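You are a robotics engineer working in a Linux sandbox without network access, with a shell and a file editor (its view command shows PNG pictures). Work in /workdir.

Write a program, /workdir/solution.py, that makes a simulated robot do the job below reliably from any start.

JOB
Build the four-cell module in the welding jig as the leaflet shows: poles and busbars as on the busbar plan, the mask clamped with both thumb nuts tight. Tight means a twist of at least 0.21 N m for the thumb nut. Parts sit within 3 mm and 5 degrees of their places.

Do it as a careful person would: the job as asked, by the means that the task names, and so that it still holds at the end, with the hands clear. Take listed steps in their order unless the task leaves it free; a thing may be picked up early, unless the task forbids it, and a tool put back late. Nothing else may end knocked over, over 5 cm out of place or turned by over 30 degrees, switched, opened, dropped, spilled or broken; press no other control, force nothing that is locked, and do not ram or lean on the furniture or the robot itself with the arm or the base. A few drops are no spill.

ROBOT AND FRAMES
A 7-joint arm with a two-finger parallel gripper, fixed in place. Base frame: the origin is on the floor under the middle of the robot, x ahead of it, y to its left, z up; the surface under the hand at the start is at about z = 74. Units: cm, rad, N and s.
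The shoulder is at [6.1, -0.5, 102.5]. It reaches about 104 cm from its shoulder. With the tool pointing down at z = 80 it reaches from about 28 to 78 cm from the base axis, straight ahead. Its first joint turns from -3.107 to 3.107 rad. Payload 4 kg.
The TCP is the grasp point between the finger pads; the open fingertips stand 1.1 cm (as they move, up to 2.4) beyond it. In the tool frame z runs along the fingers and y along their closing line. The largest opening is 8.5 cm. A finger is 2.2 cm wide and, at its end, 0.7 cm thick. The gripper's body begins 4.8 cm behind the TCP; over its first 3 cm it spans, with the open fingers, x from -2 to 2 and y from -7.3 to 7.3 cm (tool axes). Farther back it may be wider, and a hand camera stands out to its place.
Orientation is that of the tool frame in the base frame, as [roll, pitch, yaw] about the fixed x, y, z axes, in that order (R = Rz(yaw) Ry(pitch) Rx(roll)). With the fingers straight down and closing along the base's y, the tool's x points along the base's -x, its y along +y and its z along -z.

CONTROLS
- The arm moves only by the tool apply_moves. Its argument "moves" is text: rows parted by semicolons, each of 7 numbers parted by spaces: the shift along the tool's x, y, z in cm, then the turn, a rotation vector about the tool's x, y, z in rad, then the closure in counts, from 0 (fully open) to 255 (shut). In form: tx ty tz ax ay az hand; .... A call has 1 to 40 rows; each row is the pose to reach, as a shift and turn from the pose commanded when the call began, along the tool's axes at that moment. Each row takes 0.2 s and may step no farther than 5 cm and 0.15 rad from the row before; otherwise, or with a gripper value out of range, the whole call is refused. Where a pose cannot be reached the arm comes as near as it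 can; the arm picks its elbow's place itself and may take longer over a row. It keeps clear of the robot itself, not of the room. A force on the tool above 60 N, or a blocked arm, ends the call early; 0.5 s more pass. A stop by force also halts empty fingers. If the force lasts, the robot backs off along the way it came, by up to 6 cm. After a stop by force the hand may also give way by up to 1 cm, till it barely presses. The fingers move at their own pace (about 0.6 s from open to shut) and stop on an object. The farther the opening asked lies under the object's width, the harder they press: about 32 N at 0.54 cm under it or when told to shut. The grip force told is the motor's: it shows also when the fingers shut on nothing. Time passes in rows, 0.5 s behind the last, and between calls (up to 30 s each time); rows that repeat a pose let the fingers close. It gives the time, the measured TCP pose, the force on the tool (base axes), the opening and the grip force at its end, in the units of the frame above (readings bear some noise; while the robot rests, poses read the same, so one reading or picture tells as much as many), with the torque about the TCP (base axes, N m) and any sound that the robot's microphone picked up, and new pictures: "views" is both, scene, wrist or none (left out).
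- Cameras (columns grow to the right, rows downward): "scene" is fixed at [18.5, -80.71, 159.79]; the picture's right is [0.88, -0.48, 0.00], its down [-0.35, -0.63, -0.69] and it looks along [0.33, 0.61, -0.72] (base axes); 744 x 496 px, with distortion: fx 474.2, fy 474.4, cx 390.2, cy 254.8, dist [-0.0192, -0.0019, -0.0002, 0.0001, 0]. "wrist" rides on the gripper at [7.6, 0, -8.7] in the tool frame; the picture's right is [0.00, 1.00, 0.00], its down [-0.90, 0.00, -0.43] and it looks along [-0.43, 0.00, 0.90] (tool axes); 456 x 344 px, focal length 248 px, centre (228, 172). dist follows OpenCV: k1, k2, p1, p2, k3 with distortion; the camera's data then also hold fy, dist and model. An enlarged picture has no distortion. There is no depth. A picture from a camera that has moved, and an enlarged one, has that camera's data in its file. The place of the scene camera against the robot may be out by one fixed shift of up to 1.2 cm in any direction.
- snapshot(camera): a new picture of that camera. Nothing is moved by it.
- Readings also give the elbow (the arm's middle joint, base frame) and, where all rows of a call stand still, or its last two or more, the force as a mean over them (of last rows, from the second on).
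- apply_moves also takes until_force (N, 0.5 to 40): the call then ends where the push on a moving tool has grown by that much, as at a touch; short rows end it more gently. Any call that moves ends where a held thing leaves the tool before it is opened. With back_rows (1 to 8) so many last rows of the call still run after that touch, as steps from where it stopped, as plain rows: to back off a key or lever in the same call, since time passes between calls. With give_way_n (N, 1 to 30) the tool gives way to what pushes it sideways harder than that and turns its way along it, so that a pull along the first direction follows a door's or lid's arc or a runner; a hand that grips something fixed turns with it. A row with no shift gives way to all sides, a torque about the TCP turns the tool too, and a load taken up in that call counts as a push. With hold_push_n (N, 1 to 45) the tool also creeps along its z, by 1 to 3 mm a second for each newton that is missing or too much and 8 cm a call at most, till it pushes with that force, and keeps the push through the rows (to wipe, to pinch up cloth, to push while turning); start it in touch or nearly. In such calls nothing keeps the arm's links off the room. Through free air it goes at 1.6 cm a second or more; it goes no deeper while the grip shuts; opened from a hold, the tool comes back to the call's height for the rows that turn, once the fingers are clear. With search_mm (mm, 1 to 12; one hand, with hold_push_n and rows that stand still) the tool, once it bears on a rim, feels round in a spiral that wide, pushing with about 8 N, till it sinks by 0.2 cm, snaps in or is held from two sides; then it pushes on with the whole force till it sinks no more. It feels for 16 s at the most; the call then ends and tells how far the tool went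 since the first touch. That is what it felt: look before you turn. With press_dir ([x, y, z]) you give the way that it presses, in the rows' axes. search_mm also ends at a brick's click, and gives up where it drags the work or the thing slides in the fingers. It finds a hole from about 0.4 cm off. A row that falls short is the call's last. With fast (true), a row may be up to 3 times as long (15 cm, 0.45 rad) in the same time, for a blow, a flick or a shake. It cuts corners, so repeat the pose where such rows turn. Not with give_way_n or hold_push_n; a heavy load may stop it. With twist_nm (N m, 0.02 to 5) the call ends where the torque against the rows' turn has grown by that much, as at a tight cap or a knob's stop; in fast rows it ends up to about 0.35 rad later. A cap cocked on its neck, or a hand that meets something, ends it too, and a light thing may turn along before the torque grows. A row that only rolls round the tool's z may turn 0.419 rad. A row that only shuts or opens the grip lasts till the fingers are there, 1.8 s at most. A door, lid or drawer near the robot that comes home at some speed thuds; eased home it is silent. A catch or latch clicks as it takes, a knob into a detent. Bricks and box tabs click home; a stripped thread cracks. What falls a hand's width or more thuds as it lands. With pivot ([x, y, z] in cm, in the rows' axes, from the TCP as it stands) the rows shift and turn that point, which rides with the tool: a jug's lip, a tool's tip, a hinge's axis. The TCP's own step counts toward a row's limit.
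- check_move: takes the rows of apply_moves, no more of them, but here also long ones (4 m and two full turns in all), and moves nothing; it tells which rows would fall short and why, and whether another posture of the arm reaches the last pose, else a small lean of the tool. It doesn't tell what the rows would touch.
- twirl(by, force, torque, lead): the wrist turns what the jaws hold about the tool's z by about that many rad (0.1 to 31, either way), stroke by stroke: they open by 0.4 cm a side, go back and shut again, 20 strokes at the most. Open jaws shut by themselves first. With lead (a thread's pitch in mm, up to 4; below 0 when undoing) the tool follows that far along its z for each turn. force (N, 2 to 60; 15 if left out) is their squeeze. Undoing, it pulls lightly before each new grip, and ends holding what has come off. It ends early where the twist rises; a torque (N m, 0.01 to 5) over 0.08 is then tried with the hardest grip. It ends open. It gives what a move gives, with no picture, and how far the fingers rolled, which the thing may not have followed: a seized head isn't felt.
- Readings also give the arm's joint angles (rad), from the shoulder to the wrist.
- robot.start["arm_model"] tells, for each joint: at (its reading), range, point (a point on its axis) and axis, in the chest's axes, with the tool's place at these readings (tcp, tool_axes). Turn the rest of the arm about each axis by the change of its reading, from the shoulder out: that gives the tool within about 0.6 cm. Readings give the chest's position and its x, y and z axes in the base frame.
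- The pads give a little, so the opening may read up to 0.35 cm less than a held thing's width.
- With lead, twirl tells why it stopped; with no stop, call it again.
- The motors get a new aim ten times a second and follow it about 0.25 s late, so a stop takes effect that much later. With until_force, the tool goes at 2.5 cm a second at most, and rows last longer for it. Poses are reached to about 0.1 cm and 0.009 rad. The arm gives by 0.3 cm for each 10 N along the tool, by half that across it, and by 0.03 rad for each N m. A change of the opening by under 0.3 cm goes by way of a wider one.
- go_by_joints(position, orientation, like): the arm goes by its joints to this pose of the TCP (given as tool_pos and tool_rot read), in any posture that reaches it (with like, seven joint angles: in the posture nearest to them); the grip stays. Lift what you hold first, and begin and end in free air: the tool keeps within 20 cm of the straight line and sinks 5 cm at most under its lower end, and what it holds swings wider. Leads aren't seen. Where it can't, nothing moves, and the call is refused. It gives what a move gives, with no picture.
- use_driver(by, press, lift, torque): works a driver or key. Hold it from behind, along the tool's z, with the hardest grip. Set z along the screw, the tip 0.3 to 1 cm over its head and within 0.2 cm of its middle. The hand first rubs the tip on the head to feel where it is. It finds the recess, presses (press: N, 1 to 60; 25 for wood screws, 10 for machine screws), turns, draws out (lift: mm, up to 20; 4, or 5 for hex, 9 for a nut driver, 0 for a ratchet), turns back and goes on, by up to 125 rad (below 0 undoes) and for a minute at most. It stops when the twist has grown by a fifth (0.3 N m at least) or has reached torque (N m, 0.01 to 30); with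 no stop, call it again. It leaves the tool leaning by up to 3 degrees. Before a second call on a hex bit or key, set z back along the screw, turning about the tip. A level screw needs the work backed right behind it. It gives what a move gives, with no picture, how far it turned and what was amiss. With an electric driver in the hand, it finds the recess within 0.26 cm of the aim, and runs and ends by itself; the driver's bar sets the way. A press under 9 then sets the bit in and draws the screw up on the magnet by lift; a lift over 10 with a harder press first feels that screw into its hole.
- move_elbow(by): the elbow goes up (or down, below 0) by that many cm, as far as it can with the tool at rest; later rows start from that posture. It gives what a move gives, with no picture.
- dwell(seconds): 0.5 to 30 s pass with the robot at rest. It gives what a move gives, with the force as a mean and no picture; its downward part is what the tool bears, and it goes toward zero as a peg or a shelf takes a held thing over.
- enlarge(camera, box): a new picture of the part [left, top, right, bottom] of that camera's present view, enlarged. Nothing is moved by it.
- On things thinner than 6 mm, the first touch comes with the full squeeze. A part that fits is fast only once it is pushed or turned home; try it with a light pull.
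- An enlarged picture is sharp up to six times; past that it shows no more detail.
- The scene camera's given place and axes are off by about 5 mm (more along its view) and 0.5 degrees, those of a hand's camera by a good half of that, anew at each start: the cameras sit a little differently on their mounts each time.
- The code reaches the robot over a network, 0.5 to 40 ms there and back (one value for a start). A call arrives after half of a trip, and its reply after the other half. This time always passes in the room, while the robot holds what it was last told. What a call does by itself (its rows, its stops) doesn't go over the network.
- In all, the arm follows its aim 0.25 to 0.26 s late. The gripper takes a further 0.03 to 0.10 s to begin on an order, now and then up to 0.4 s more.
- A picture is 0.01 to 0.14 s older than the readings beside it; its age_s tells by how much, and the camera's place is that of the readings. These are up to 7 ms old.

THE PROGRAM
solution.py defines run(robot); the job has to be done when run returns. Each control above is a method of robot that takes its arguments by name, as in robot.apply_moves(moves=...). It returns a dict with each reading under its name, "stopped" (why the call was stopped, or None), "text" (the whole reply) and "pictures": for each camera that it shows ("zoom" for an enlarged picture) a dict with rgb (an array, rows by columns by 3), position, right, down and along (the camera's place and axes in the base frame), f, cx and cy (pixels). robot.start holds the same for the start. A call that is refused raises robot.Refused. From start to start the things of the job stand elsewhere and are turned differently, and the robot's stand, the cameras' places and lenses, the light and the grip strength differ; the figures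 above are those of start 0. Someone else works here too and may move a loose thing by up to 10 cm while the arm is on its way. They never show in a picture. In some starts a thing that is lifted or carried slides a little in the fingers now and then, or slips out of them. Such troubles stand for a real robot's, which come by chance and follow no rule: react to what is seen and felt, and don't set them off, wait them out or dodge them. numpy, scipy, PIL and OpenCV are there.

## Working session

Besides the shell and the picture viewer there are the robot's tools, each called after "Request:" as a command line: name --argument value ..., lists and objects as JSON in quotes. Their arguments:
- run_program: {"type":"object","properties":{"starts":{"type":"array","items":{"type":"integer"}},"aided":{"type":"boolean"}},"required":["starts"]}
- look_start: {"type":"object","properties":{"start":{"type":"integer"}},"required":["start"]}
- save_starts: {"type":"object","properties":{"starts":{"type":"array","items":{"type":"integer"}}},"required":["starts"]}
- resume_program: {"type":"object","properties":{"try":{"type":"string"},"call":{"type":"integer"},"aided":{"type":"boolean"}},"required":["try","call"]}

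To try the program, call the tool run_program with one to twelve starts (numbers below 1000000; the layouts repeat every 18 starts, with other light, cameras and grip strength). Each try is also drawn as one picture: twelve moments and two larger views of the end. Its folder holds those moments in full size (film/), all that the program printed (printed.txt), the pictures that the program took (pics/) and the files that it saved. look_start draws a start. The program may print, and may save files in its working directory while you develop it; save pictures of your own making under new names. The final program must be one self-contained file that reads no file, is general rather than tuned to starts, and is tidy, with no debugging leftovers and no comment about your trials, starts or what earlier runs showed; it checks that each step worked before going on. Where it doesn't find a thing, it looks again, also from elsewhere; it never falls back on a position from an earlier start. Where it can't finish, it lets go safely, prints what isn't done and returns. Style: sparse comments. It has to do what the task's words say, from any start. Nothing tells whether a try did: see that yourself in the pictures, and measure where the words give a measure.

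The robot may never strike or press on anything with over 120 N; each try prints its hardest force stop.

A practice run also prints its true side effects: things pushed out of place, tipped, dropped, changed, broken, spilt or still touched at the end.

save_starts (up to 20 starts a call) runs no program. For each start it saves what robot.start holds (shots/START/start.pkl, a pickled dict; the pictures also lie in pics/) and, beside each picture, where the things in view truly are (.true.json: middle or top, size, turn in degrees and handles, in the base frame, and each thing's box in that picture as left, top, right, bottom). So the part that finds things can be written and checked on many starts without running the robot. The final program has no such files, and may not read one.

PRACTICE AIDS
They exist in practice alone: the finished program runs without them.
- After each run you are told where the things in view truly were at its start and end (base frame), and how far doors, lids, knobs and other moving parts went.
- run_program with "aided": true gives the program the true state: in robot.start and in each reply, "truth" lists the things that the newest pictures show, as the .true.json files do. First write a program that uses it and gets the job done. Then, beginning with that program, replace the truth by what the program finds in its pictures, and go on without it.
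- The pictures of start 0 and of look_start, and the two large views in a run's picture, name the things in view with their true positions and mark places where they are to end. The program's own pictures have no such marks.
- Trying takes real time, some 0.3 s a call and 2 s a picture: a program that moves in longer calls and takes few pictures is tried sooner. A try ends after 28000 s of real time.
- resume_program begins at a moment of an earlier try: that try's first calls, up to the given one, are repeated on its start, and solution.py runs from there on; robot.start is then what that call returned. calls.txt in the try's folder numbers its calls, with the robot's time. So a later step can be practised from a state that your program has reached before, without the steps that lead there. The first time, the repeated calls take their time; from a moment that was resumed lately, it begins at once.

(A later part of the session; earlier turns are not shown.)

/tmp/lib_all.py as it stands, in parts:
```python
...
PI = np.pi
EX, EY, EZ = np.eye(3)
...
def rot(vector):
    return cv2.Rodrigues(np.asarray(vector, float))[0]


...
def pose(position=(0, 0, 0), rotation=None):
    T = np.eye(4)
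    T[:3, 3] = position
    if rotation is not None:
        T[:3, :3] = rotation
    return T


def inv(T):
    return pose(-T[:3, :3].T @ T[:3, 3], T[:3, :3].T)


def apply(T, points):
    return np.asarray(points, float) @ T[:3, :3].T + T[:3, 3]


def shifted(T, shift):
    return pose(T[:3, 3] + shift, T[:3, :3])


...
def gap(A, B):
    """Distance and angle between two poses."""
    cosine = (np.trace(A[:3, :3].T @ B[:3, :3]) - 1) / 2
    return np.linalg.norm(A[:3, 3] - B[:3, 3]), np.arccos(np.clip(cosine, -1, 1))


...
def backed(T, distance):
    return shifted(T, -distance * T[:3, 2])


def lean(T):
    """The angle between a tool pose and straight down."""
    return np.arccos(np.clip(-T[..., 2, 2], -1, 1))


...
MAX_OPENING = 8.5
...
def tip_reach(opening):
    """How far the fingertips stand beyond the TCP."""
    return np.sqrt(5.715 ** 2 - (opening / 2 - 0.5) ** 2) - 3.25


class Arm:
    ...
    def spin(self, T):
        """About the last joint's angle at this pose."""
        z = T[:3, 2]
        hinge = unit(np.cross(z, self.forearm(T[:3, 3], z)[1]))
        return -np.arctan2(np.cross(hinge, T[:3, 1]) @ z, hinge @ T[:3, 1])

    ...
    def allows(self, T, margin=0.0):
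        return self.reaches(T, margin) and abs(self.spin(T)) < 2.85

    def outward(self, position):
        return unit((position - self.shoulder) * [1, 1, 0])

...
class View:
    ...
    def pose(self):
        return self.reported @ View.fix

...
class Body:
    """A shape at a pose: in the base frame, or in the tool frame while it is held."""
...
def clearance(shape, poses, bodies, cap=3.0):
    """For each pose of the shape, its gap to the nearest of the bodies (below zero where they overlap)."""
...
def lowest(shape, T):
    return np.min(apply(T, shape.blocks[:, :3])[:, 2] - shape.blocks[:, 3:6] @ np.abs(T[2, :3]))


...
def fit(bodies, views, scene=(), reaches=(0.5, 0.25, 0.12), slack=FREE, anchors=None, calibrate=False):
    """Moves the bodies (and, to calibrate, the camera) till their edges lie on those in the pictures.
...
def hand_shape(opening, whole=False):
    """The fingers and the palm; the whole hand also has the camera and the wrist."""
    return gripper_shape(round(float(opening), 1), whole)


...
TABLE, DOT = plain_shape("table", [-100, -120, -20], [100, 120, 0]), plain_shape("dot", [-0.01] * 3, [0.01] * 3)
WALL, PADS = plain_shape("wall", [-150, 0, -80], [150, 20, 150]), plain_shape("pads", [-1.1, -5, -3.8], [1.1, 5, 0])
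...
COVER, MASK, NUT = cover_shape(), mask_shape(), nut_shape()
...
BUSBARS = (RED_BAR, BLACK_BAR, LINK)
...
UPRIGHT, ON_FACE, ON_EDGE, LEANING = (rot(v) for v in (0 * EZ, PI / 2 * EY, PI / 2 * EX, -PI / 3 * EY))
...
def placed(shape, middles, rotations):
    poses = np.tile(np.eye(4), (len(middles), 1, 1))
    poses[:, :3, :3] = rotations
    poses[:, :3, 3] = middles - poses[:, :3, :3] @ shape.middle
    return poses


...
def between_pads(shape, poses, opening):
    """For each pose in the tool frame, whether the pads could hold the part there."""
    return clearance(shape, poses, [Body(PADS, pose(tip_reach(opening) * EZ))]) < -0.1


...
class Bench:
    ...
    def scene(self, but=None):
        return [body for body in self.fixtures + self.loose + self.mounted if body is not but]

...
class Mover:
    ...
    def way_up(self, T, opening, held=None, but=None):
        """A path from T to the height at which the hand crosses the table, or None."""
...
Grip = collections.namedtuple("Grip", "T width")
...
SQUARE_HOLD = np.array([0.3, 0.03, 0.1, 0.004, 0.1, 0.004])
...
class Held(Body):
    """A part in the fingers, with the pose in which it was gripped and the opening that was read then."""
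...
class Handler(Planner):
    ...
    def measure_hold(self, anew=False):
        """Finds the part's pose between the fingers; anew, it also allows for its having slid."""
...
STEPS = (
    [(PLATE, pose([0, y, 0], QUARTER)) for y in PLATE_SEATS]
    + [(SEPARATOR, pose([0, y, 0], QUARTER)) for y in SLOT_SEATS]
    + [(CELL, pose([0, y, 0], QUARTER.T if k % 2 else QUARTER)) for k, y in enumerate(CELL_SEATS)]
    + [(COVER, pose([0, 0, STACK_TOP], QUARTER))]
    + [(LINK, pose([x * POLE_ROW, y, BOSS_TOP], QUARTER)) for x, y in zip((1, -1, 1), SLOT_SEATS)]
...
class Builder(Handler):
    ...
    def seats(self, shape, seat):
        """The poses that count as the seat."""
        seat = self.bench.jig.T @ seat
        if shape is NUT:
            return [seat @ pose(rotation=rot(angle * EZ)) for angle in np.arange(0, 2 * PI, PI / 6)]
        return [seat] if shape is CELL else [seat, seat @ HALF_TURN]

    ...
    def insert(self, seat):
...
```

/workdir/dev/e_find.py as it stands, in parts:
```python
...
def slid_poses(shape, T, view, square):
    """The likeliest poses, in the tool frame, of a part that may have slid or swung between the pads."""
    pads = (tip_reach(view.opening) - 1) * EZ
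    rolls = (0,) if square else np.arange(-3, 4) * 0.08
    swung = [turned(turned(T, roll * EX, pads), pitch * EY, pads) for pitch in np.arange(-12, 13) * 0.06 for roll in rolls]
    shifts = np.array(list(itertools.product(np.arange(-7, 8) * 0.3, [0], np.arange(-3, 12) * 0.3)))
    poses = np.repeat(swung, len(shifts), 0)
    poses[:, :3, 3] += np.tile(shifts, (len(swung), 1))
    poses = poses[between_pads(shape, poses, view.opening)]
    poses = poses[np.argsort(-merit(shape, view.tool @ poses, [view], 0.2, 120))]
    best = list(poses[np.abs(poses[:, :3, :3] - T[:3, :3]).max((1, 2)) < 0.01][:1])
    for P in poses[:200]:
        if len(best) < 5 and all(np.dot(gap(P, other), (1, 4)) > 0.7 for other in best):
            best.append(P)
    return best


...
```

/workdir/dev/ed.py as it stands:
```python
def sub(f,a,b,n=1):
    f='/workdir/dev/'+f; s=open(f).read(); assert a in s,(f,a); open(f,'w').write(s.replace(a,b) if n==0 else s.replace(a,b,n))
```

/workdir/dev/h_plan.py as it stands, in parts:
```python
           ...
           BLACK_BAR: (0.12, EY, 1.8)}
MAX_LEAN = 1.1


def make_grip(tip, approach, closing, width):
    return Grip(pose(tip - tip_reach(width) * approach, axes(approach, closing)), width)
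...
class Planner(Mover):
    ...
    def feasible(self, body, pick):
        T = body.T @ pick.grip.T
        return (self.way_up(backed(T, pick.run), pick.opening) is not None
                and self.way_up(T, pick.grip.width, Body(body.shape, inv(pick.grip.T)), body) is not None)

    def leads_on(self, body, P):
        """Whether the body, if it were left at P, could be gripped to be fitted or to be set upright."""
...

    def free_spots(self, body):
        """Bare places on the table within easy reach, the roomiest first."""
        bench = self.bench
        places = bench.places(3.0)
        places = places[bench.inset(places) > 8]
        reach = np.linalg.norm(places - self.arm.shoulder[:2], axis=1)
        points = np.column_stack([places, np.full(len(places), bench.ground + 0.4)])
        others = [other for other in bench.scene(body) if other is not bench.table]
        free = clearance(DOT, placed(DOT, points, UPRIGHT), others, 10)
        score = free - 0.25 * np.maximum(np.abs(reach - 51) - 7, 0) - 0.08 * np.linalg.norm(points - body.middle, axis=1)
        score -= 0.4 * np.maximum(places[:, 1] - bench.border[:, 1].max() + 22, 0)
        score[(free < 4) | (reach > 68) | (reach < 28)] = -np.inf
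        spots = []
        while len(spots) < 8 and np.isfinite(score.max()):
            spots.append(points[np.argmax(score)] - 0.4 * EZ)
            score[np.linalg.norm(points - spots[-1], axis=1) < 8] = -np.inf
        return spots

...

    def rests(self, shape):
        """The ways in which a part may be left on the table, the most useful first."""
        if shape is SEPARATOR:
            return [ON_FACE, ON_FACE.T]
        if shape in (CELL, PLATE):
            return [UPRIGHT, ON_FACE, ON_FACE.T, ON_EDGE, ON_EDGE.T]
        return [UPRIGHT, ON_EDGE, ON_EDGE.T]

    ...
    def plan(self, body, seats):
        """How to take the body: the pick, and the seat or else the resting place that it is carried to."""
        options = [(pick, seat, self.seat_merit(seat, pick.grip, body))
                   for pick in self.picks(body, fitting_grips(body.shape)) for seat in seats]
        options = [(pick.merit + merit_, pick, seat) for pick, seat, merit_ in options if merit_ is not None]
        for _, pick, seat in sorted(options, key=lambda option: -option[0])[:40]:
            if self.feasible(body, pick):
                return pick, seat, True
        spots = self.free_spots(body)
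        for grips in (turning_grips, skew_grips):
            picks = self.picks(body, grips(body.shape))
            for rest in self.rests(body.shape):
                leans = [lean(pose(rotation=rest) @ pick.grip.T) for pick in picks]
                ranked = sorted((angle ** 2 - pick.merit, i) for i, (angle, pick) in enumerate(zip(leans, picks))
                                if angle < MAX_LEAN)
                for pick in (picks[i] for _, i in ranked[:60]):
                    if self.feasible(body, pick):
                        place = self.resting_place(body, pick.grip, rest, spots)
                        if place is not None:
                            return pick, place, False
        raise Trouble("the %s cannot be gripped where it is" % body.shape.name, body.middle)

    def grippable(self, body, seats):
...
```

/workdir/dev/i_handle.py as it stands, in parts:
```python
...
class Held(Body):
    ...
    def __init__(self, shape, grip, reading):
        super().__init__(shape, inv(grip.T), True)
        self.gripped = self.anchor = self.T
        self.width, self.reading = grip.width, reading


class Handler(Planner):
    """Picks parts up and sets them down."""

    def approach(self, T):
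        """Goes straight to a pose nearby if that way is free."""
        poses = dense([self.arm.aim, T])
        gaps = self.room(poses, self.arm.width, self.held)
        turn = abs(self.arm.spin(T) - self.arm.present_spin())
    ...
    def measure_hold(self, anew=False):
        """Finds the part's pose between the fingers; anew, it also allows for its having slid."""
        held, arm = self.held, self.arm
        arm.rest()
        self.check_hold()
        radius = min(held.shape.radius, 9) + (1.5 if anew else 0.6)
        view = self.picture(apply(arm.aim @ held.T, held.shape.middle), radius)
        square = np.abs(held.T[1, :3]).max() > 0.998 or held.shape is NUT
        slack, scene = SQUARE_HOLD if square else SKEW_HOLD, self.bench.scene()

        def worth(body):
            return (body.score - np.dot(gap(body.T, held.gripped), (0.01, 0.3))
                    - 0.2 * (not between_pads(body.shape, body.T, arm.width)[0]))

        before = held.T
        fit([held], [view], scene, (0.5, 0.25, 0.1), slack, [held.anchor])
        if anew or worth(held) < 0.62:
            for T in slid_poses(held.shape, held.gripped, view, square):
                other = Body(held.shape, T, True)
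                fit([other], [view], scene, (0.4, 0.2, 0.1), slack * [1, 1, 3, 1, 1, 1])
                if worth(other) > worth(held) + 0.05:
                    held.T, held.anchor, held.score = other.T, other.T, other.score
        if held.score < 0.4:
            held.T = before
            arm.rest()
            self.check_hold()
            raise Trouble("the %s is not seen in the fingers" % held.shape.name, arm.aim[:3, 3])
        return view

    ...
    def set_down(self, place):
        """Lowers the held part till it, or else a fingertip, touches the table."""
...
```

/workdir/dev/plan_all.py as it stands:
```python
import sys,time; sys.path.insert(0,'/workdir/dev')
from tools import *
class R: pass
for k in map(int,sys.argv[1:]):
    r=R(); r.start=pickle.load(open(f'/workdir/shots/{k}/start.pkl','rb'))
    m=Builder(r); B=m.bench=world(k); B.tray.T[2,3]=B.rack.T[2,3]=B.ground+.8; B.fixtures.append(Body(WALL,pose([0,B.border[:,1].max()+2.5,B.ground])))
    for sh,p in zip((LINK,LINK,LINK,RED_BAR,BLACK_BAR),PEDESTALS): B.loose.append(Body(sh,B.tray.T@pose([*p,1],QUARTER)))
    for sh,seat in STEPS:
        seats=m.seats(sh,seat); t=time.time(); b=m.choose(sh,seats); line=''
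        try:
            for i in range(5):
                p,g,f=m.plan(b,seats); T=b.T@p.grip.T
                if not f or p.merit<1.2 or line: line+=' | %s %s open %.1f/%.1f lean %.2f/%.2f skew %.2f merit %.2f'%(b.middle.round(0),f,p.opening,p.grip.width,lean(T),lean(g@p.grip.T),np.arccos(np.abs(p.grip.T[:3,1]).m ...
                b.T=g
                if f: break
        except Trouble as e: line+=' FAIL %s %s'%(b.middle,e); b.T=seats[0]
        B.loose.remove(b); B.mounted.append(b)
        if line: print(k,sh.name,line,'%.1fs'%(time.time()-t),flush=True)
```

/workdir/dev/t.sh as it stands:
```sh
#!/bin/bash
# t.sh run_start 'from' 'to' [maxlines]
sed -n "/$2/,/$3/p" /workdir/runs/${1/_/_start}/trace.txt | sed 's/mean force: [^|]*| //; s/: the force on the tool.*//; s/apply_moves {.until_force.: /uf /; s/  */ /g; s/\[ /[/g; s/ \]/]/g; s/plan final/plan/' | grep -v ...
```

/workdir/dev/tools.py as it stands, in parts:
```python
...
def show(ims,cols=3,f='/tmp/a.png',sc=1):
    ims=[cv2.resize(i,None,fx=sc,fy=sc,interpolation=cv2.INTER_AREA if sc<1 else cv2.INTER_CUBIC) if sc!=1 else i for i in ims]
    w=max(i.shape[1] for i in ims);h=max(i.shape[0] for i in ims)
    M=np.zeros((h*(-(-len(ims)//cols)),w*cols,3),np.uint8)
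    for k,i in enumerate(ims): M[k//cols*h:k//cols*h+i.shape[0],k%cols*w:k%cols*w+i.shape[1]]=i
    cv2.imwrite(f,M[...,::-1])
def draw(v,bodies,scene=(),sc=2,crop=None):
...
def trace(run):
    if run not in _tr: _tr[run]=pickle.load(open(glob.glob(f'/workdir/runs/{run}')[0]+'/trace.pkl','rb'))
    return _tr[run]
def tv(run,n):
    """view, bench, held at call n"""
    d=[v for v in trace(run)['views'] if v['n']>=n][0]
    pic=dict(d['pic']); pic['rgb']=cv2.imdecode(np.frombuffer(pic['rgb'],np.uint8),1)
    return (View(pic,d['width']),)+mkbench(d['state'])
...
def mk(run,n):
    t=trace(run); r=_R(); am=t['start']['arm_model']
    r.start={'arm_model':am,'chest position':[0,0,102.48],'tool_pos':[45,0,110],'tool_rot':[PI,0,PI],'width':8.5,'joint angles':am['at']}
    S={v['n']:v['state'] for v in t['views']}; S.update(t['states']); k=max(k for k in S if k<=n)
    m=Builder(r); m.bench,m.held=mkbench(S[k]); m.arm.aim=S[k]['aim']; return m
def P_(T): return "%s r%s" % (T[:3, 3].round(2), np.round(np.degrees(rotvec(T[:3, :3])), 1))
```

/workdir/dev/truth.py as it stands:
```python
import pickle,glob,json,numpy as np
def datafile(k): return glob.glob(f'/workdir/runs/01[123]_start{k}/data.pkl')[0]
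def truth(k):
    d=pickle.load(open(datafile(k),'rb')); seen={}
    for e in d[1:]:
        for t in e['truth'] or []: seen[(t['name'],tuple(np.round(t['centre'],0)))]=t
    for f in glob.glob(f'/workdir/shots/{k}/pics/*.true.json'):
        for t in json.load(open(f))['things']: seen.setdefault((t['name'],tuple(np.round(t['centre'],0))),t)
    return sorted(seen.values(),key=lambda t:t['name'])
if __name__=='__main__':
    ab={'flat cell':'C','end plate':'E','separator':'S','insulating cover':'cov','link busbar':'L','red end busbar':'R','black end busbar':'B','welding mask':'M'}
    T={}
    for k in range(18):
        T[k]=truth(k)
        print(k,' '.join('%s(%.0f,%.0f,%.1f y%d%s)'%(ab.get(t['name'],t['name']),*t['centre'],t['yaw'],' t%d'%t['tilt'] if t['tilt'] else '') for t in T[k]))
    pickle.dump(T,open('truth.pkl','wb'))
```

```bash
cd /workdir/dev; export OMP_NUM_THREADS=1; cat > /tmp/e3.py <<'E'
import sys; sys.path.insert(0,'/workdir/dev')
from ed import sub
s=open('h_plan.py').read()
a=s.index('    def free_spots(self'); b=s.index('    def rests(self')
s=s[:a]+'''    def free_spots(self, body, margin):
        """Bare places on the table within easy reach, the roomiest first; the smaller the margin, the more."""
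        bench = self.bench
        places = bench.places(1 + margin)
        places = places[bench.inset(places) > 2 + 3 * margin]
        reach = np.linalg.norm(places - self.arm.shoulder[:2], axis=1)
        points = np.column_stack([places, np.full(len(places), bench.ground + 0.4)])
        others = [other for other in bench.scene(body) if other is not bench.table]
        free = clearance(DOT, placed(DOT, points, UPRIGHT), others, 10)
        score = free - 0.25 * np.maximum(np.abs(reach - 51) - 7, 0) - 0.08 * np.linalg.norm(points - body.middle, axis=1)
        score -= 0.4 * np.maximum(places[:, 1] - bench.border[:, 1].max() + 22, 0)
        score[(free < 2 + margin) | (reach > 68) | (reach < 28)] = -np.inf
        spots = []
        while len(spots) < 32 / margin ** 2 and np.isfinite(score.max()):
            spots.append(points[np.argmax(score)] - 0.4 * EZ)
            score[np.linalg.norm(points - spots[-1], axis=1) < 4 * margin] = -np.inf
        return np.reshape(spots, (-1, 3))

    def resting_poses(self, body, rest, margin):
        """The poses in which the body could lie on the table that way up, the best placed first."""
        shape, bench, spots = body.shape, self.bench, self.free_spots(body, margin)
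        yaws = Rotation.from_rotvec(np.arange(0, 2 * PI, PI / 8)[:, None] * EZ).as_matrix()
        poses = placed(shape, np.repeat(spots, len(yaws), 0), np.tile(yaws @ rest, (len(spots), 1, 1)))
        poses[:, 2, 3] = bench.ground - lowest(shape, pose(rotation=rest))
        corners = np.array(list(itertools.product(*zip(shape.low, shape.high), [1])))
        inset = bench.inset((corners @ poses.transpose(0, 2, 1))[..., :2].reshape(-1, 2)).reshape(-1, 8).min(1)
        others = [other for other in bench.scene(body) if other is not bench.table]
        return poses[(inset > 1.5 * margin) & (clearance(shape, poses, others) > margin)]

    def resting_place(self, body, grip, poses, margin):
        """The best of these poses in which the part can be left from this grip, or None."""
        shape, bench, arm = body.shape, self.bench, self.arm
        sunk = 0.3 + 0.6 * (shape in BUSBARS)
        if not len(poses) or lowest(hand_shape(grip.width, True), poses[0] @ grip.T) < bench.ground - sunk:
            return None
        others = [other for other in bench.scene(body) if other is not bench.table]
        hand = hand_shape(min(grip.width + 1.5, MAX_OPENING), True)
        for distance in (0, 1.5, 3, 5):
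            poses = poses[clearance(hand, poses @ backed(grip.T, distance), others, 2) > 0.75 * margin]
        options = [(2 * rank / len(poses) + 0.2 * abs(arm.spin(T)) + arm.outward(P[:3, 3]) @ (P[:3, 2] - T[:3, 2]), rank)
                   for rank, (P, T) in enumerate(zip(poses, poses @ grip.T)) if arm.allows(T, margin)]
        for P in (poses[rank] for _, rank in sorted(options)[:60]):
            if self.way_up(shifted(P @ grip.T, 0.4 * EZ), grip.width, Body(shape, inv(grip.T)), body) and self.leads_on(body, P):
                return P
        return None

'''+s[b:]
open('h_plan.py','w').write(s)
sub('h_plan.py','''        spots = self.free_spots(body)
        for grips in (turning_grips, skew_grips):
            picks = self.picks(body, grips(body.shape))
            for rest in self.rests(body.shape):
                leans = [lean(pose(rotation=rest) @ pick.grip.T) for pick in picks]
                ranked = sorted((angle ** 2 - pick.merit, i) for i, (angle, pick) in enumerate(zip(leans, picks))
                                if angle < MAX_LEAN)
                for pick in (picks[i] for _, i in ranked[:60]):
                    if self.feasible(body, pick):
                        place = self.resting_place(body, pick.grip, rest, spots)
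                        if place is not None:
                            return pick, place, False
''','''        for grips in (turning_grips, skew_grips):
            picks = self.picks(body, grips(body.shape))
            for rest, margin in itertools.product(self.rests(body.shape), MARGINS):
                leans = [lean(pose(rotation=rest) @ pick.grip.T) for pick in picks]
                ranked = sorted((angle ** 2 - pick.merit, i) for i, (angle, pick) in enumerate(zip(leans, picks))
                                if angle < MAX_LEAN)
                poses = self.resting_poses(body, rest, margin) if ranked else []
                for pick in (picks[i] for _, i in ranked[:int(30 * margin)]):
                    if self.feasible(body, pick):
                        place = self.resting_place(body, pick.grip, poses, margin)
                        if place is not None:
                            return pick, place, False
''')
sub('h_plan.py','''MAX_LEAN = 1.1
''','''MAX_LEAN = 1.1
# How far a part that is set down keeps from other things: by choice, and at a pinch.
MARGINS = (2.0, 0.9)
''')
sub('i_handle.py','''        spots = self.free_spots(body)
        for rest in self.rests(held.shape):
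            if lean(pose(rotation=rest) @ grip.T) < MAX_LEAN:
                place = self.resting_place(body, grip, rest, spots)
                if place is not None:
                    return self.set_down(place)
        if not spots:
''','''        for rest, margin in itertools.product(self.rests(held.shape), MARGINS):
            if lean(pose(rotation=rest) @ grip.T) < MAX_LEAN:
                place = self.resting_place(body, grip, self.resting_poses(body, rest, margin), margin)
                if place is not None:
                    return self.set_down(place)
        spots = self.free_spots(body, MARGINS[1])
        if not len(spots):
''')
E
python /tmp/e3.py; cat > /tmp/t4.py <<'E'
import sys,time; sys.path.insert(0,'/workdir/dev')
from tools import *
m=mk('020_start55',587); B=m.bench
b=[b for b in B.loose if b.shape is MASK][0]
t=time.time(); p,g,f=m.plan(b,m.seats(*STEPS[15])); print(P_(g),f,time.time()-t)
E
python /tmp/t4.py; (python plan_all.py 0 1 2 3 4 5 6 7 8 > /tmp/pa1.txt 2>&1 &  python plan_all.py 9 10 11 12 13 14 15 16 17 > /tmp/pa2.txt 2>&1; wait); cat /tmp/pa1.txt /tmp/pa2.txt | cut -c1-200
```

```text
[ 44.   -13.7   73.95] r[ -0.  -0. -90.] False 3.452146053314209
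1 mask  | [ 72. -41.  76.] False open 7.6/5.4 lean 0.28/0.33 skew 0.27 merit 0.26 | [ 44. -14.  75.] True open 7.6/5.4 lean 0.00/0.00 skew 0.00 merit 1.83 10.7s
1 thumb nut  | [ 43. -47.  75.] True open 3.7/2.7 lean 0.00/0.00 skew 0.00 merit 0.92 1.4s
2 thumb nut  | [ 25. -29.  75.] False open 4.9/2.7 lean 0.20/0.20 skew 0.52 merit 2.13 | [ 32. -58.  75.] True open 4.9/2.7 lean 0.00/0.00 skew 0.52 merit 2.08 28.1s
3 end plate  | [36. 22. 75.] False open 8.4/6.2 lean 0.79/0.79 skew 0.00 merit 1.98 | [42. 34. 80.] True open 8.4/6.2 lean 0.00/0.00 skew 0.00 merit 2.53 11.3s
4 cell  | [46. 34. 75.] False open 7.6/5.4 lean 0.00/0.00 skew 0.00 merit 2.54 | [46. 34. 75.] False open 7.6/5.4 lean 0.59/0.98 skew 0.00 merit 2.18 | [46. 34. 80.] True open 7.6/5.4 lean 0.00/0.00 s
4 thumb nut  | [ 42. -63.  75.] False open 4.9/2.7 lean 0.20/0.20 skew 0.79 merit 2.14 | [ 64. -16.  75.] True open 4.9/2.7 lean 0.00/0.00 skew 0.26 merit 2.09 12.2s
5 cell  | [40. 38. 75.] False open 7.6/5.4 lean 0.00/0.00 skew 0.00 merit 2.45 | [42. 40. 75.] False open 7.6/5.4 lean 0.59/0.98 skew 0.00 merit 2.18 | [42. 40. 80.] True open 7.6/5.4 lean 0.00/0.00 s
5 mask  | [ 68. -44.  75.] False open 7.6/5.4 lean 0.63/0.59 skew 0.00 merit 1.55 | [ 68. -12.  75.] True open 7.6/5.4 lean 0.00/0.00 skew 0.00 merit 1.81 11.3s
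6 end plate  | [62. 44. 75.] False open 8.4/6.2 lean 0.20/0.20 skew 0.00 merit 2.46 | [71.  8. 75.] False open 8.4/6.2 lean 0.59/0.98 skew 0.00 merit 2.13 | [ 42. -16.  80.] True open 8.4/6.2 lean 0.0
6 cell  | [51. 42. 75.] False open 7.6/5.4 lean 0.00/0.00 skew 0.00 merit 2.57 | [42. 44. 75.] False open 7.6/5.4 lean 0.79/0.79 skew 0.00 merit 1.93 | [42. 44. 80.] True open 7.6/5.4 lean 0.00/0.00 s
7 thumb nut  | [ 49. -50.  75.] False open 4.9/2.7 lean 0.27/0.59 skew 0.00 merit 1.96 | [ 42. -58.  75.] True open 4.9/2.7 lean 0.00/0.00 skew 0.52 merit 2.09 5.3s
8 mask  | [ 72. -32.  75.] False open 7.6/5.4 lean 0.63/0.59 skew 0.00 merit 2.07 | [46. -2. 75.] True open 7.6/5.4 lean 0.00/0.00 skew 0.00 merit 1.80 16.0s
9 mask  | [ 69. -25.  75.] False open 7.6/5.4 lean 0.14/0.00 skew 0.00 merit 1.98 | [68. -6. 75.] True open 7.6/5.4 lean 0.00/0.00 skew 0.00 merit 1.80 26.3s
9 thumb nut  | [ 74. -44.  75.] False open 4.9/2.7 lean 0.39/0.39 skew 0.79 merit 1.94 | [ 42. -58.  75.] True open 4.9/2.7 lean 0.00/0.00 skew 0.26 merit 2.08 12.1s
10 cell  | [51.  6. 76.] False open 7.6/5.4 lean 0.19/0.20 skew 0.00 merit 2.50 | [48. 46. 75.] False open 7.6/5.4 lean 0.79/0.79 skew 0.00 merit 1.92 | [48. 46. 80.] True open 7.6/5.4 lean 0.00/0.00 
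10 thumb nut  | [ 57. -58.  75.] False open 4.9/2.7 lean 0.20/0.20 skew 0.26 merit 2.13 | [ 48. -14.  75.] True open 4.9/2.7 lean 0.00/0.00 skew 0.26 merit 2.08 12.1s
11 cell  | [76. 11. 80.] False open 7.6/5.4 lean 0.00/0.00 skew 0.00 merit 2.63 | [46.  2. 80.] True open 7.6/5.4 lean 0.00/0.00 skew 0.00 merit 2.64 20.5s
12 cell  | [30. 34. 77.] False open 4.9/2.7 lean 0.79/0.79 skew 0.00 merit 1.96 | [64.  8. 80.] True open 7.6/5.4 lean 0.00/0.00 skew 0.00 merit 2.62 14.8s
12 thumb nut  | [ 67. -35.  75.] False open 4.9/2.7 lean 0.09/0.20 skew 0.52 merit 1.83 | [ 64. -10.  75.] True open 4.9/2.7 lean 0.00/0.00 skew 0.26 merit 2.08 20.5s
13 cell  | [35.  3. 75.] False open 7.6/5.4 lean 0.20/0.20 skew 0.00 merit 2.54 | [ 42. -16.  75.] False open 7.6/5.4 lean 0.79/0.79 skew 0.00 merit 1.97 | [ 42. -16.  80.] True open 7.6/5.4 lean 0.00
14 cell  | [40. 10. 78.] False open 4.9/2.7 lean 0.20/0.20 skew 0.00 merit 2.24 | [60.  8. 77.] False open 4.2/2.7 lean 0.59/0.98 skew 0.00 merit 1.99 | [60.  8. 80.] True open 7.6/5.4 lean 0.00/0.00 
14 cell  | [44. 48. 77.] False open 4.9/2.7 lean 0.00/0.00 skew 0.00 merit 2.54 | [60.  8. 77.] False open 4.2/2.7 lean 0.59/0.98 skew 0.00 merit 1.99 | [60.  8. 80.] True open 7.6/5.4 lean 0.00/0.00 
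15 mask  | [ 68. -51.  75.] False open 7.6/5.4 lean 0.40/0.48 skew 0.27 merit 1.21 | [ 72. -14.  75.] True open 7.6/5.4 lean 0.00/0.00 skew 0.00 merit 1.81 7.5s
15 thumb nut  | [ 40. -14.  75.] False open 4.9/2.7 lean 0.20/0.20 skew 0.52 merit 2.15 | [ 42. -20.  75.] True open 4.9/2.7 lean 0.00/0.00 skew 0.52 merit 2.09 24.6s
16 end plate  | [43. 47. 75.] False open 8.4/6.2 lean 0.00/0.00 skew 0.00 merit 2.39 | [46. 50. 75.] False open 8.4/6.2 lean 0.79/0.79 skew 0.00 merit 1.91 | [46. 50. 80.] True open 8.4/6.2 lean 0.00/
16 cell  | [77. 35. 75.] False open 7.6/5.4 lean 0.39/0.39 skew 0.00 merit 2.32 | [46.  8. 75.] False open 7.6/5.4 lean 0.79/0.79 skew 0.00 merit 1.98 | [46.  8. 80.] True open 7.6/5.4 lean 0.00/0.00 
17 thumb nut  | [ 36. -66.  75.] False open 4.9/2.7 lean 0.20/0.20 skew 0.52 merit 2.14 | [ 58. -26.  75.] True open 4.9/2.7 lean 0.00/0.00 skew 0.79 merit 2.08 11.6s
```

```bash
cd /workdir/dev; export OMP_NUM_THREADS=1; cat > /tmp/t5.py <<'E'
import sys,time,re; sys.path.insert(0,'/workdir/dev')
from tools import *
for k in sys.argv[1:]:
    run='020_start'+k; L=open(f'/workdir/runs/{run}/trace.txt').read().split('\n'); first=False; cnt=0
    for l in L:
        if re.search(r' (hover|set_down) ',l): first=True
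        mm=re.search(r'#(\d+) +hold \[([^\]]*)\] pitch (\S+) (\S+)',l)
        if mm and first:
            first=False; n=int(mm[1]); v,B,h=tv(run,n); m=mk(run,n); m.bench=B
            m.held=Held(h.shape,Grip(inv(h.T),h.width),v.opening); m.arm.rest=lambda:0; m.arm.reply={'width':v.opening,'stopped':None}; m.picture=lambda *a:v
            t=time.time()
            try: m.measure_hold(True)
            except Trouble as e: print(k,n,e); continue
            T=m.held.T; old=np.array(mm[2].split(),float); pitch=np.degrees(np.arctan2(T[0,2],-T[2,2])); cnt+=1
            if np.linalg.norm(old-T[:3,3])>0.12 or abs(pitch-float(mm[3]))>2: print(k,n,h.shape.name,'nominal',h.T[:3,3].round(2),'old',old,mm[3],mm[4],'new',T[:3,3].round(2),'%.1f %.2f'%(pitch,m.held.score),'%.1fs'%(time.time()-t),flush=True)
    print(k,cnt,flush=True)
E
(python /tmp/t5.py 55 57 58 59 60 > /tmp/o1.txt 2>&1 & python /tmp/t5.py 61 64 66 67 70 71 > /tmp/o2.txt 2>&1; wait); cat /tmp/o1.txt /tmp/o2.txt; cat find_all.py
```

```text
55 354 cell nominal [0.   0.   9.62] old [-0.27 -0.   12.24] -1.7 0.82 new [-0.03  0.   11.43] -0.1 0.75 0.7s
55 18
57 132 end plate nominal [-3.89  0.    5.53] old [-3.92  0.    5.6 ] 44.2 0.62 new [-3.84  0.    6.19] 42.0 0.74 0.6s
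57 521 red end busbar nominal [0.   0.   2.57] old [-0.06 -0.    2.78] -0.0 0.87 new [0.07 0.   2.59] -1.5 0.80 0.6s
57 20
58 21
59 403 cell nominal [-7.15  0.    6.98] old [-6.77  0.    8.34] 50.1 0.80 new [-7.26 -0.    6.97] 56.4 0.75 0.7s
59 26
60 330 cell nominal [-5.39  0.    2.4 ] old [-5.54  0.01  2.35] 79.0 0.78 new [-5.47  0.    1.65] 80.4 0.84 0.6s
60 347 cell nominal [-3.89  0.    5.71] old [-3.21  0.    7.26] 38.2 0.76 new [-4.1  -0.    5.65] 46.1 0.68 0.6s
60 572 link busbar nominal [0.07 0.   2.33] old [0.12 0.   2.32] -46.5 0.77 new [0.08 0.01 2.62] -45.7 0.86 0.5s
60 27
61 19
64 19
66 319 cell nominal [-4.95  0.    7.15] old [-3.2  -0.01  9.38] 31.6 0.74 new [-5.15 -0.    7.01] 47.0 0.68 0.8s
66 21
67 20
70 327 cell nominal [-5.08  0.   -0.78] old [-5.14 -0.   -0.88] 113.5 0.64 new [-5.41 -0.    0.03] 109.7 0.75 0.7s
70 24
71 463 link busbar nominal [0.   0.   2.57] old [-0.18  0.    3.61] -19.3 0.80 new [-0.14 -0.    2.57] -1.9 0.74 0.5s
71 20
import sys,time; sys.path.insert(0,'/workdir/dev')
from tools import *
from truth import datafile
TR=pickle.load(open('truth.pkl','rb'))
SH={'flat cell':CELL,'end plate':PLATE,'insulating cover':COVER,'separator':SEPARATOR,'welding mask':MASK,'thumb nut':NUT}
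for k in map(int,sys.argv[1:]):
    View.fix=np.eye(4); vs=load(datafile(k),'survey')
    s=[t for t in TR[k] if t['name']=='separator']; s=max(s,key=lambda t:t['centre'][1])['centre']
    J=np.array([s[0]-3.5,s[1]-28.7,75.2])
    B=Bench(); t=time.time(); B.find_fixtures(vs)
    line='%d '%k+' '.join('%s %.2f'%(b.shape.name[:4],b.score) for b in B.fixtures[1:])
    for name,sh in SH.items():
        if sh is SEPARATOR: B.find_parts([sh],vs,B.rack.middle,13)
        B.find_parts([sh],vs); bs=[b for b in B.loose if b.shape is sh]
        tr=[x for x in TR[k] if x['name']==name]; out=[]
        for b in bs:
            d=[np.linalg.norm(b.middle-x['centre']) for x in tr]+[99]; i=np.argmin(d); tl=np.degrees(np.arccos(np.clip(b.T[2,2],-1,1)))
            ok=d[i]<.5 and abs(tl-tr[i]['tilt'])<4
            out.append('%.2f%s'%(b.score,('t%d'%tl if tl>1 else '') if sh is NUT else '' if ok else ':#%d(%.1f,t%d/%d)'%(i,d[i],tl,tr[i]['tilt']) if d[i]<3 else str(b.middle.round(0).astype(int)).replace(' ',',')))
        line+=' | %s %s'%(sh.name[:3],' '.join(out)+' MISS'*B.missing(sh))
    print(line,'%.0fs'%(time.time()-t),flush=True)
    pickle.dump((View.fix,View.gain,B.border,[(b.shape.name,b.T,b.score) for b in B.scene()]),open(f'/workdir/dev/world{k}.pkl','wb'))
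```

```bash
cd /workdir/dev; export OMP_NUM_THREADS=1; cat > /tmp/t6.py <<'E'
import sys,time,re; sys.path.insert(0,'/workdir/dev')
from tools import *
ims=[]
for k,n,z,p in ((55,354,[-.27,0,12.24],-1.7),(59,403,[-6.77,0,8.34],50.1),(60,347,[-3.21,0,7.26],38.2),(66,319,[-3.2,0,9.38],31.6)):
    run='020_start%d'%k; v,B,h=tv(run,n); sc=B.scene()
    p0=np.degrees(np.arctan2(h.T[0,2],-h.T[2,2]))
    a=Body(h.shape,h.T.copy(),True); fit([a],[v],sc,(0.5,0.25,0.1),SQUARE_HOLD)
    o=Body(h.shape,pose(z,rot(np.radians(p0-p)*EY)@h.T[:3,:3]),True); fit([o],[v],sc,(0.1,),SQUARE_HOLD)
    print(k,'p0 %.1f'%p0,'plain %.2f ev %.0f'%(a.score,a.evidence),'old %.2f ev %.0f'%(o.score,o.evidence),clearance(h.shape,o.T,[Body(PADS,pose(tip_reach(v.opening)*EZ))]),gap(o.T,h.T))
    ims+= [draw(v,[a],sc,1),draw(v,[o],sc,1)]
show(ims[::2]+ims[1::2],4)
E
python /tmp/t6.py; W=150 ./t.sh 020_55 '#354 ' 'inspect' 12;  W=150 ./t.sh 020_66 '#319 ' 'confirm' 6; W=150 ./t.sh 020_60 '#347 ' 'confirm' 6; W=150 ./t.sh 020_59 '#403 ' 'confirm' 6
```

```text
55 p0 0.0 plain 0.27 ev 45 old 0.81 ev 46 [-0.946] (np.float64(2.622051509763115), np.float64(0.029787716822617553))
59 p0 56.3 plain 0.75 ev 39 old 0.80 ev 35 [-2.835] (np.float64(1.4068110970638874), np.float64(0.10671841407549144))
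60 p0 45.0 plain 0.68 ev 22 old 0.76 ev 32 [-1.455] (np.float64(1.7811688828702834), np.float64(0.13115156477647072))
66 p0 45.0 plain 0.68 ev 36 old 0.75 ev 37 [-2.712] (np.float64(2.8119280687155412), np.float64(0.23147209092681378))
 730.2 #354 hold [-0.27 -0. 12.24] pitch -1.7 0.82 jig [-0.07 -1.82 11.88] up [-0.17 -1.65] yaw 90.2 w 5.42 F [0.3 0.3 -3.2]
 730.2 #354 insert 
 732.7 #357 hold [-0.24 -0.01 12.22] pitch -1.8 0.86 jig [0.01 -1.41 11.39] up [-0.13 -0.22] yaw 90.2 w 5.42 F [0.3 0.8 -2.9]
 734.6 #360 hold [-0.24 -0.01 12.22] pitch -1.8 0.85 jig [-0.04 -1.56 11.42] up [0.12 0.17] yaw 90.2 w 5.42 F [0.8 -0.5 -4.3]
 748.1 #367 lowered to -0.37
 751.4 #369 left at [0.08 -1.87 -0.37] r[-0.3 0.4 90.]
 752.5 #371 inspect cell [-0.35 -0.07 -0.36] r[-0.6 0.8 0.6] 0.64 ev 19
 635.1 #319 hold [-3.2 -0.01 9.38] pitch 31.6 0.74 jig [14.61 5.96 2.44] up [-5.03 12.3] yaw 22.7 w 2.68 F [0.8 -1.3 -3.4]
 641.3 #321 uf 3} [63.66 9.56 83.35] F [-0.1 0.4 -2.9] w 2.68 stopped in row 10
 644.6 #323 left at [13.59 8.53 -1.51] r[0. -0.3 22.4]
 644.6 #323 take cell[64.54 7.56 74.01] r[0.1 -0.2 22.4] 
 644.6 #323 plan True open 7.6/5.4 run 5.6 lean 0.00/0.00 spin 0.27 merit 2.72 to [50.96 -5.6 75.21] r[-0. 0.1 -90.]
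 649.8 #326 confirm cell True [63.31 10.23 73.99] r[0.4 -0.2 22.4] 0.80
 710.1 #347 hold [-3.21 0. 7.26] pitch 38.2 0.76 jig [-15.04 51.91 2.05] up [2.46 -6.25] yaw -67.6 w 5.4 F [0.2 0.1 -3.7]
 715.1 #349 uf 3} [42.19 42.65 81.36] F [0.2 -0.6 -2.7] w 5.4 stopped in row 11
 718.4 #351 left at [-14.53 50.54 -1.52] r[0.2 0.3 -67.5]
 718.4 #351 take cell[41.43 44.51 73.98] r[0.2 0.3 -67.5] 
 718.4 #351 plan True open 7.6/5.4 run 5.6 lean 0.01/0.00 spin 1.08 merit 2.54 to [55.99 -10.65 75.17] r[-0. 0. -90.]
 722.0 #354 confirm cell True [42.05 43.04 73.97] r[-0. -0. -67.8] 0.74
 798.0 #403 hold [-6.77 0. 8.34] pitch 50.1 0.80 jig [13.14 7.14 2.26] up [-2.54 5.89] yaw 22.7 w 2.74 F [-0.3 -0.4 -3.9]
 802.7 #405 uf 3} [67.68 -0.58 84.26] F [-0.1 0. -2.2] w 2.7 stopped in row 10
 805.9 #407 left at [12.56 8.5 -1.46] r[-0.1 -0.3 22.6]
 805.9 #407 take cell[68.5 -2.48 74.] r[-0.1 -0.2 22.6] 
 805.9 #407 plan True open 7.6/5.4 run 5.6 lean 0.00/0.00 spin -2.71 merit 2.42 to [55.95 -15.6 75.2] r[-0.1 0.1 -90.]
 811.1 #410 confirm cell True [67.93 -1.14 74.] r[-0. 0. 22.4] 0.77
```

View /tmp/a.png

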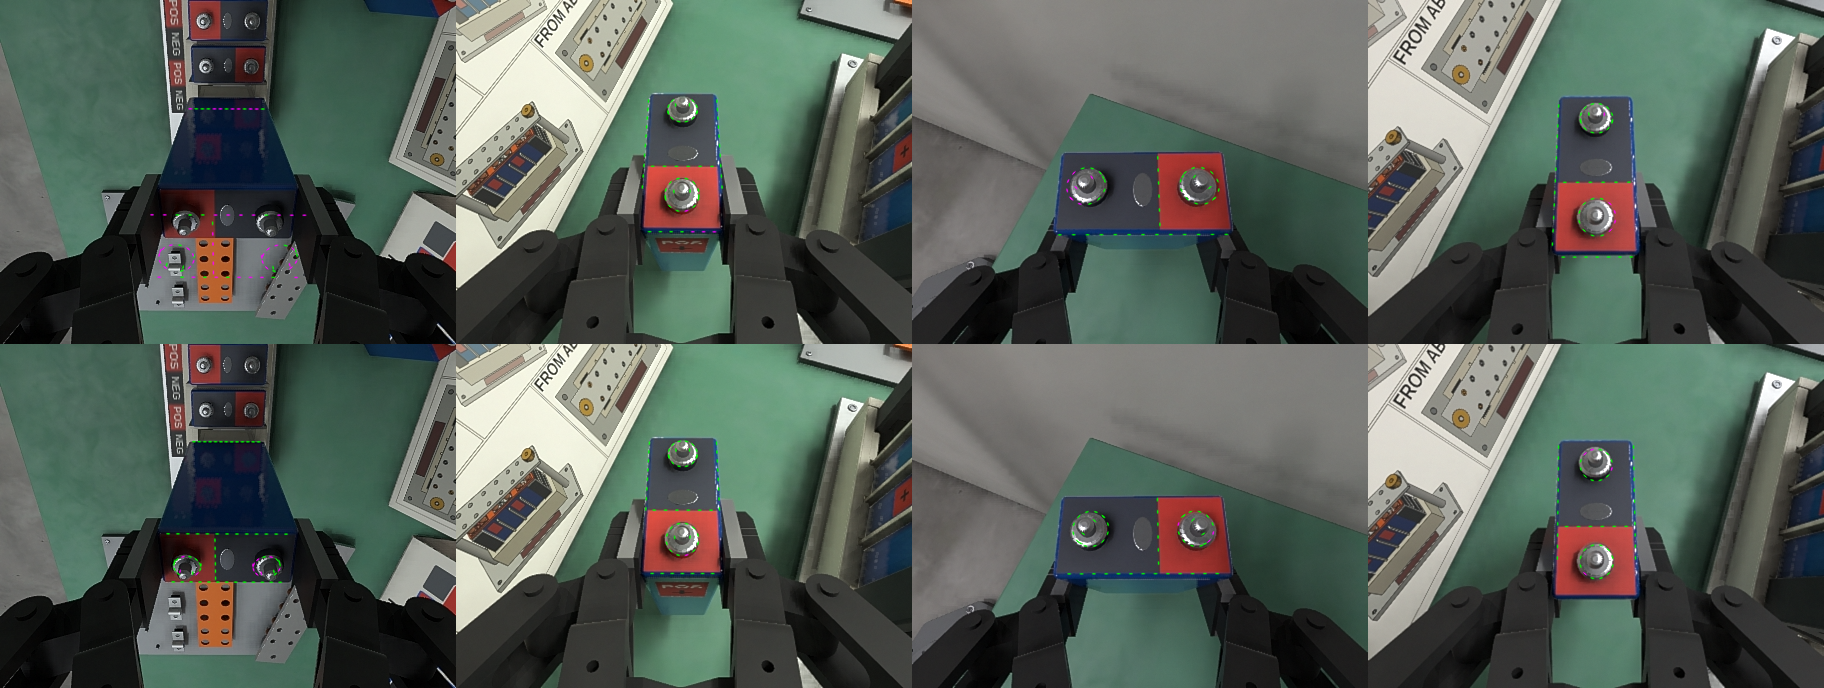

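```bash
cd /workdir/dev; export OMP_NUM_THREADS=1; cat > /tmp/e4.py <<'E'
import sys; sys.path.insert(0,'/workdir/dev')
from ed import sub
sub('e_find.py','''< 0.01][:1])
    for P in poses[:200]:
        if len(best) < 5 and''','''< 0.01][:3])
    for P in poses[:200]:
        if len(best) < 7 and''')
sub('i_handle.py','''            for T in slid_poses(held.shape, held.gripped, view, square):
                other = Body(held.shape, T, True)
                fit([other], [view], scene, (0.4, 0.2, 0.1), slack * [1, 1, 3, 1, 1, 1])
                if worth(other) > worth(held) + 0.05:
                    held.T, held.anchor, held.score = other.T, other.T, other.score
''','''            others = [Body(held.shape, T, True) for T in slid_poses(held.shape, held.gripped, view, square)]
            for other in others:
                fit([other], [view], scene, (0.4, 0.2, 0.1), slack * [1, 1, 3, 1, 1, 1])
            best = max(others, key=worth, default=held)
            if worth(best) > worth(held) + 0.05:
                held.T, held.anchor, held.score = best.T, best.T, best.score
''')
E
python /tmp/e4.py; (python /tmp/t5.py 55 57 58 59 60 > /tmp/o1.txt 2>&1 & python /tmp/t5.py 61 64 66 67 70 71 > /tmp/o2.txt 2>&1; wait); cat /tmp/o1.txt /tmp/o2.txt | grep nominal; mkdir -p old/worlds; cp world*.pkl old/worlds/
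```

```text
55 354 cell nominal [0.   0.   9.62] old [-0.27 -0.   12.24] -1.7 0.82 new [-0.14 -0.   11.81] -0.8 0.79 0.9s
55 384 cell nominal [0.   0.   9.62] old [-0.19  0.   11.16] -0.5 0.75 new [ 0.38  0.   10.91] -2.4 0.77 0.8s
57 132 end plate nominal [-3.89  0.    5.53] old [-3.92  0.    5.6 ] 44.2 0.62 new [-3.84  0.    6.19] 42.0 0.74 0.7s
59 403 cell nominal [-7.15  0.    6.98] old [-6.77  0.    8.34] 50.1 0.80 new [-7.26 -0.    6.97] 56.4 0.75 0.9s
59 793 thumb nut nominal [0.  0.  2.7] old [0.2  0.   2.76] -0.8 0.82 new [0.   0.   2.96] 0.7 0.88 0.7s
59 822 thumb nut nominal [0.  0.  2.7] old [-0.09 -0.    2.72] -1.0 0.77 new [-0.19 -0.    2.91] -1.4 0.84 0.8s
60 74 end plate nominal [-1.85  0.    9.44] old [-1.81 -0.    9.49] 11.0 0.82 new [-1.86 -0.    9.62] 10.6 0.86 0.9s
60 137 end plate nominal [0.   0.   9.44] old [ 0.02 -0.   12.27] -0.1 0.77 new [-0.02 -0.   12.4 ] -0.5 0.77 0.8s
60 300 cell nominal [0.   0.   9.62] old [-0.04  0.01  9.65] 0.8 0.80 new [-0.08  0.    9.8 ] 0.0 0.85 0.8s
60 330 cell nominal [-5.39  0.    2.4 ] old [-5.54  0.01  2.35] 79.0 0.78 new [-5.47  0.    1.65] 80.4 0.84 0.7s
60 347 cell nominal [-3.89  0.    5.71] old [-3.21  0.    7.26] 38.2 0.76 new [-4.22  0.    5.94] 45.8 0.77 0.7s
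60 572 link busbar nominal [0.07 0.   2.33] old [0.12 0.   2.32] -46.5 0.77 new [0.08 0.01 2.62] -45.7 0.86 0.6s
61 410 red end busbar nominal [0.   0.   2.57] old [0.08 0.01 2.59] -1.4 0.79 new [-0.06  0.01  2.81] 0.3 0.83 0.7s
64 436 link busbar nominal [0.   0.   2.57] old [-0.01 -0.    2.58] -1.4 0.75 new [-0.3   0.01  3.02] 2.0 0.82 0.5s
66 319 cell nominal [-4.95  0.    7.15] old [-3.2  -0.01  9.38] 31.6 0.74 new [-5.15 -0.    7.01] 47.0 0.68 0.8s
70 327 cell nominal [-5.08  0.   -0.78] old [-5.14 -0.   -0.88] 113.5 0.64 new [-5.41 -0.    0.03] 109.7 0.75 0.7s
70 411 link busbar nominal [0.   0.   2.57] old [-0.01 -0.01  2.58] -1.6 0.75 new [-0.29  0.    3.05] 2.0 0.81 0.7s
71 463 link busbar nominal [0.   0.   2.57] old [-0.18  0.    3.61] -19.3 0.80 new [-0.14 -0.    2.57] -1.9 0.74 0.4s
71 552 red end busbar nominal [0.   0.   2.57] old [-0.16 -0.01  2.57] -1.9 0.79 new [-0.37 -0.    2.9 ] 0.5 0.84 0.6s
```

```bash
cd /workdir/dev; export OMP_NUM_THREADS=1; cat > /tmp/e5.py <<'E'
import sys; sys.path.insert(0,'/workdir/dev')
from ed import sub
sub('i_handle.py','''
        def worth(body):
            return (body.score - np.dot(gap(body.T, held.gripped), (0.01, 0.3))
                    - 0.2 * (not between_pads(body.shape, body.T, arm.width)[0]))

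        before = held.T
''','''        before, worth = held.T, functools.partial(held.likelihood, view=view)
''')
sub('i_handle.py','''        self.width, self.reading = grip.width, reading
''','''        self.width, self.reading = grip.width, reading

    def likelihood(self, body, view):
        """A fit's score, less what speaks against it: parts slide downward, and seldom swing."""
        pads = (tip_reach(self.width) - 0.5) * EZ
        slide = apply(body.T @ inv(self.gripped), pads) - pads
        astray = np.linalg.norm(np.cross(slide, view.tool[2, :3])) + max(slide @ view.tool[2, :3], 0)
        return (body.score - 0.13 * astray - 0.3 * gap(body.T, self.gripped)[1]
                - 0.2 * (not between_pads(self.shape, body.T, self.width)[0]))
''')
E
python /tmp/e5.py; (python /tmp/t5.py 55 57 58 59 60 > /tmp/o1.txt 2>&1 & python /tmp/t5.py 61 64 66 67 70 71 > /tmp/o2.txt 2>&1; wait); cat /tmp/o1.txt /tmp/o2.txt | grep -v -E "^[0-9]+ [0-9]+$"; for a in "59 793" "59 822" "60 300" "61 410"; do set -- $a; W=130 ./t.sh 020_$1 "#$2 " 'left at' 12 | grep -E "lowered|left"; done
```

```text
55 95 end plate nominal [-1.85  0.    9.44] old [-1.77 -0.    9.49] 11.7 0.84 new [-1.84 -0.    9.64] 11.2 0.86 0.8s
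55 354 cell nominal [0.   0.   9.62] old [-0.27 -0.   12.24] -1.7 0.82 new [-0.14 -0.   11.81] -0.8 0.79 0.8s
55 384 cell nominal [0.   0.   9.62] old [-0.19  0.   11.16] -0.5 0.75 new [ 0.38  0.   10.91] -2.4 0.77 0.8s
57 132 end plate nominal [-3.89  0.    5.53] old [-3.92  0.    5.6 ] 44.2 0.62 new [-3.84  0.    6.19] 42.0 0.74 0.6s
58 596 thumb nut nominal [0.  0.  2.7] old [0.15 0.   2.75] -2.3 0.77 new [-0.01  0.    2.93] -0.5 0.81 0.4s
59 285 cell nominal [0.   0.   9.62] old [ 0.09 -0.    9.66] 0.6 0.83 new [ 0.05 -0.    9.77] -0.0 0.86 0.5s
59 403 cell nominal [-7.15  0.    6.98] old [-6.77  0.    8.34] 50.1 0.80 new [-7.26 -0.    6.97] 56.4 0.75 0.5s
59 793 thumb nut nominal [0.  0.  2.7] old [0.2  0.   2.76] -0.8 0.82 new [0.   0.   2.96] 0.7 0.88 0.4s
59 822 thumb nut nominal [0.  0.  2.7] old [-0.09 -0.    2.72] -1.0 0.77 new [-0.19 -0.    2.91] -1.4 0.84 0.4s
60 300 cell nominal [0.   0.   9.62] old [-0.04  0.01  9.65] 0.8 0.80 new [-0.08  0.    9.8 ] 0.0 0.85 0.7s
60 347 cell nominal [-3.89  0.    5.71] old [-3.21  0.    7.26] 38.2 0.76 new [-4.22  0.    5.94] 45.8 0.77 0.7s
60 572 link busbar nominal [0.07 0.   2.33] old [0.12 0.   2.32] -46.5 0.77 new [0.08 0.01 2.62] -45.7 0.86 0.4s
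61 197 cell nominal [0.   0.   9.62] old [0.14 0.   9.66] 0.8 0.81 new [ 0.07 -0.    9.9 ] -0.5 0.84 0.6s
61 410 red end busbar nominal [0.   0.   2.57] old [0.08 0.01 2.59] -1.4 0.79 new [-0.06  0.01  2.81] 0.3 0.83 0.6s
66 319 cell nominal [-4.95  0.    7.15] old [-3.2  -0.01  9.38] 31.6 0.74 new [-5.15 -0.    7.01] 47.0 0.68 0.7s
70 327 cell nominal [-5.08  0.   -0.78] old [-5.14 -0.   -0.88] 113.5 0.64 new [-5.41 -0.    0.03] 109.7 0.75 0.4s
71 463 link busbar nominal [0.   0.   2.57] old [-0.18  0.    3.61] -19.3 0.80 new [-0.14 -0.    2.57] -1.9 0.74 0.4s
1375.6 #798 lowered to 0.13
1376.9 #799 left at [0.03 10.67 14.53] r[0.2 -0.2 29.9]
1551.7 #827 lowered to -0.07
1553.0 #828 left at [0.05 -10.78 14.33] r[-0.3 -0. 180.]
 646.7 #313 lowered to 0.02
 649.6 #315 left at [0.06 -1.5 0.02] r[0.3 -0.4 90.]
 729.9 #415 lowered to 0.09
 732.8 #417 left at [-1.54 5.89 11.49] r[0.3 -0.1 -89.8]
```

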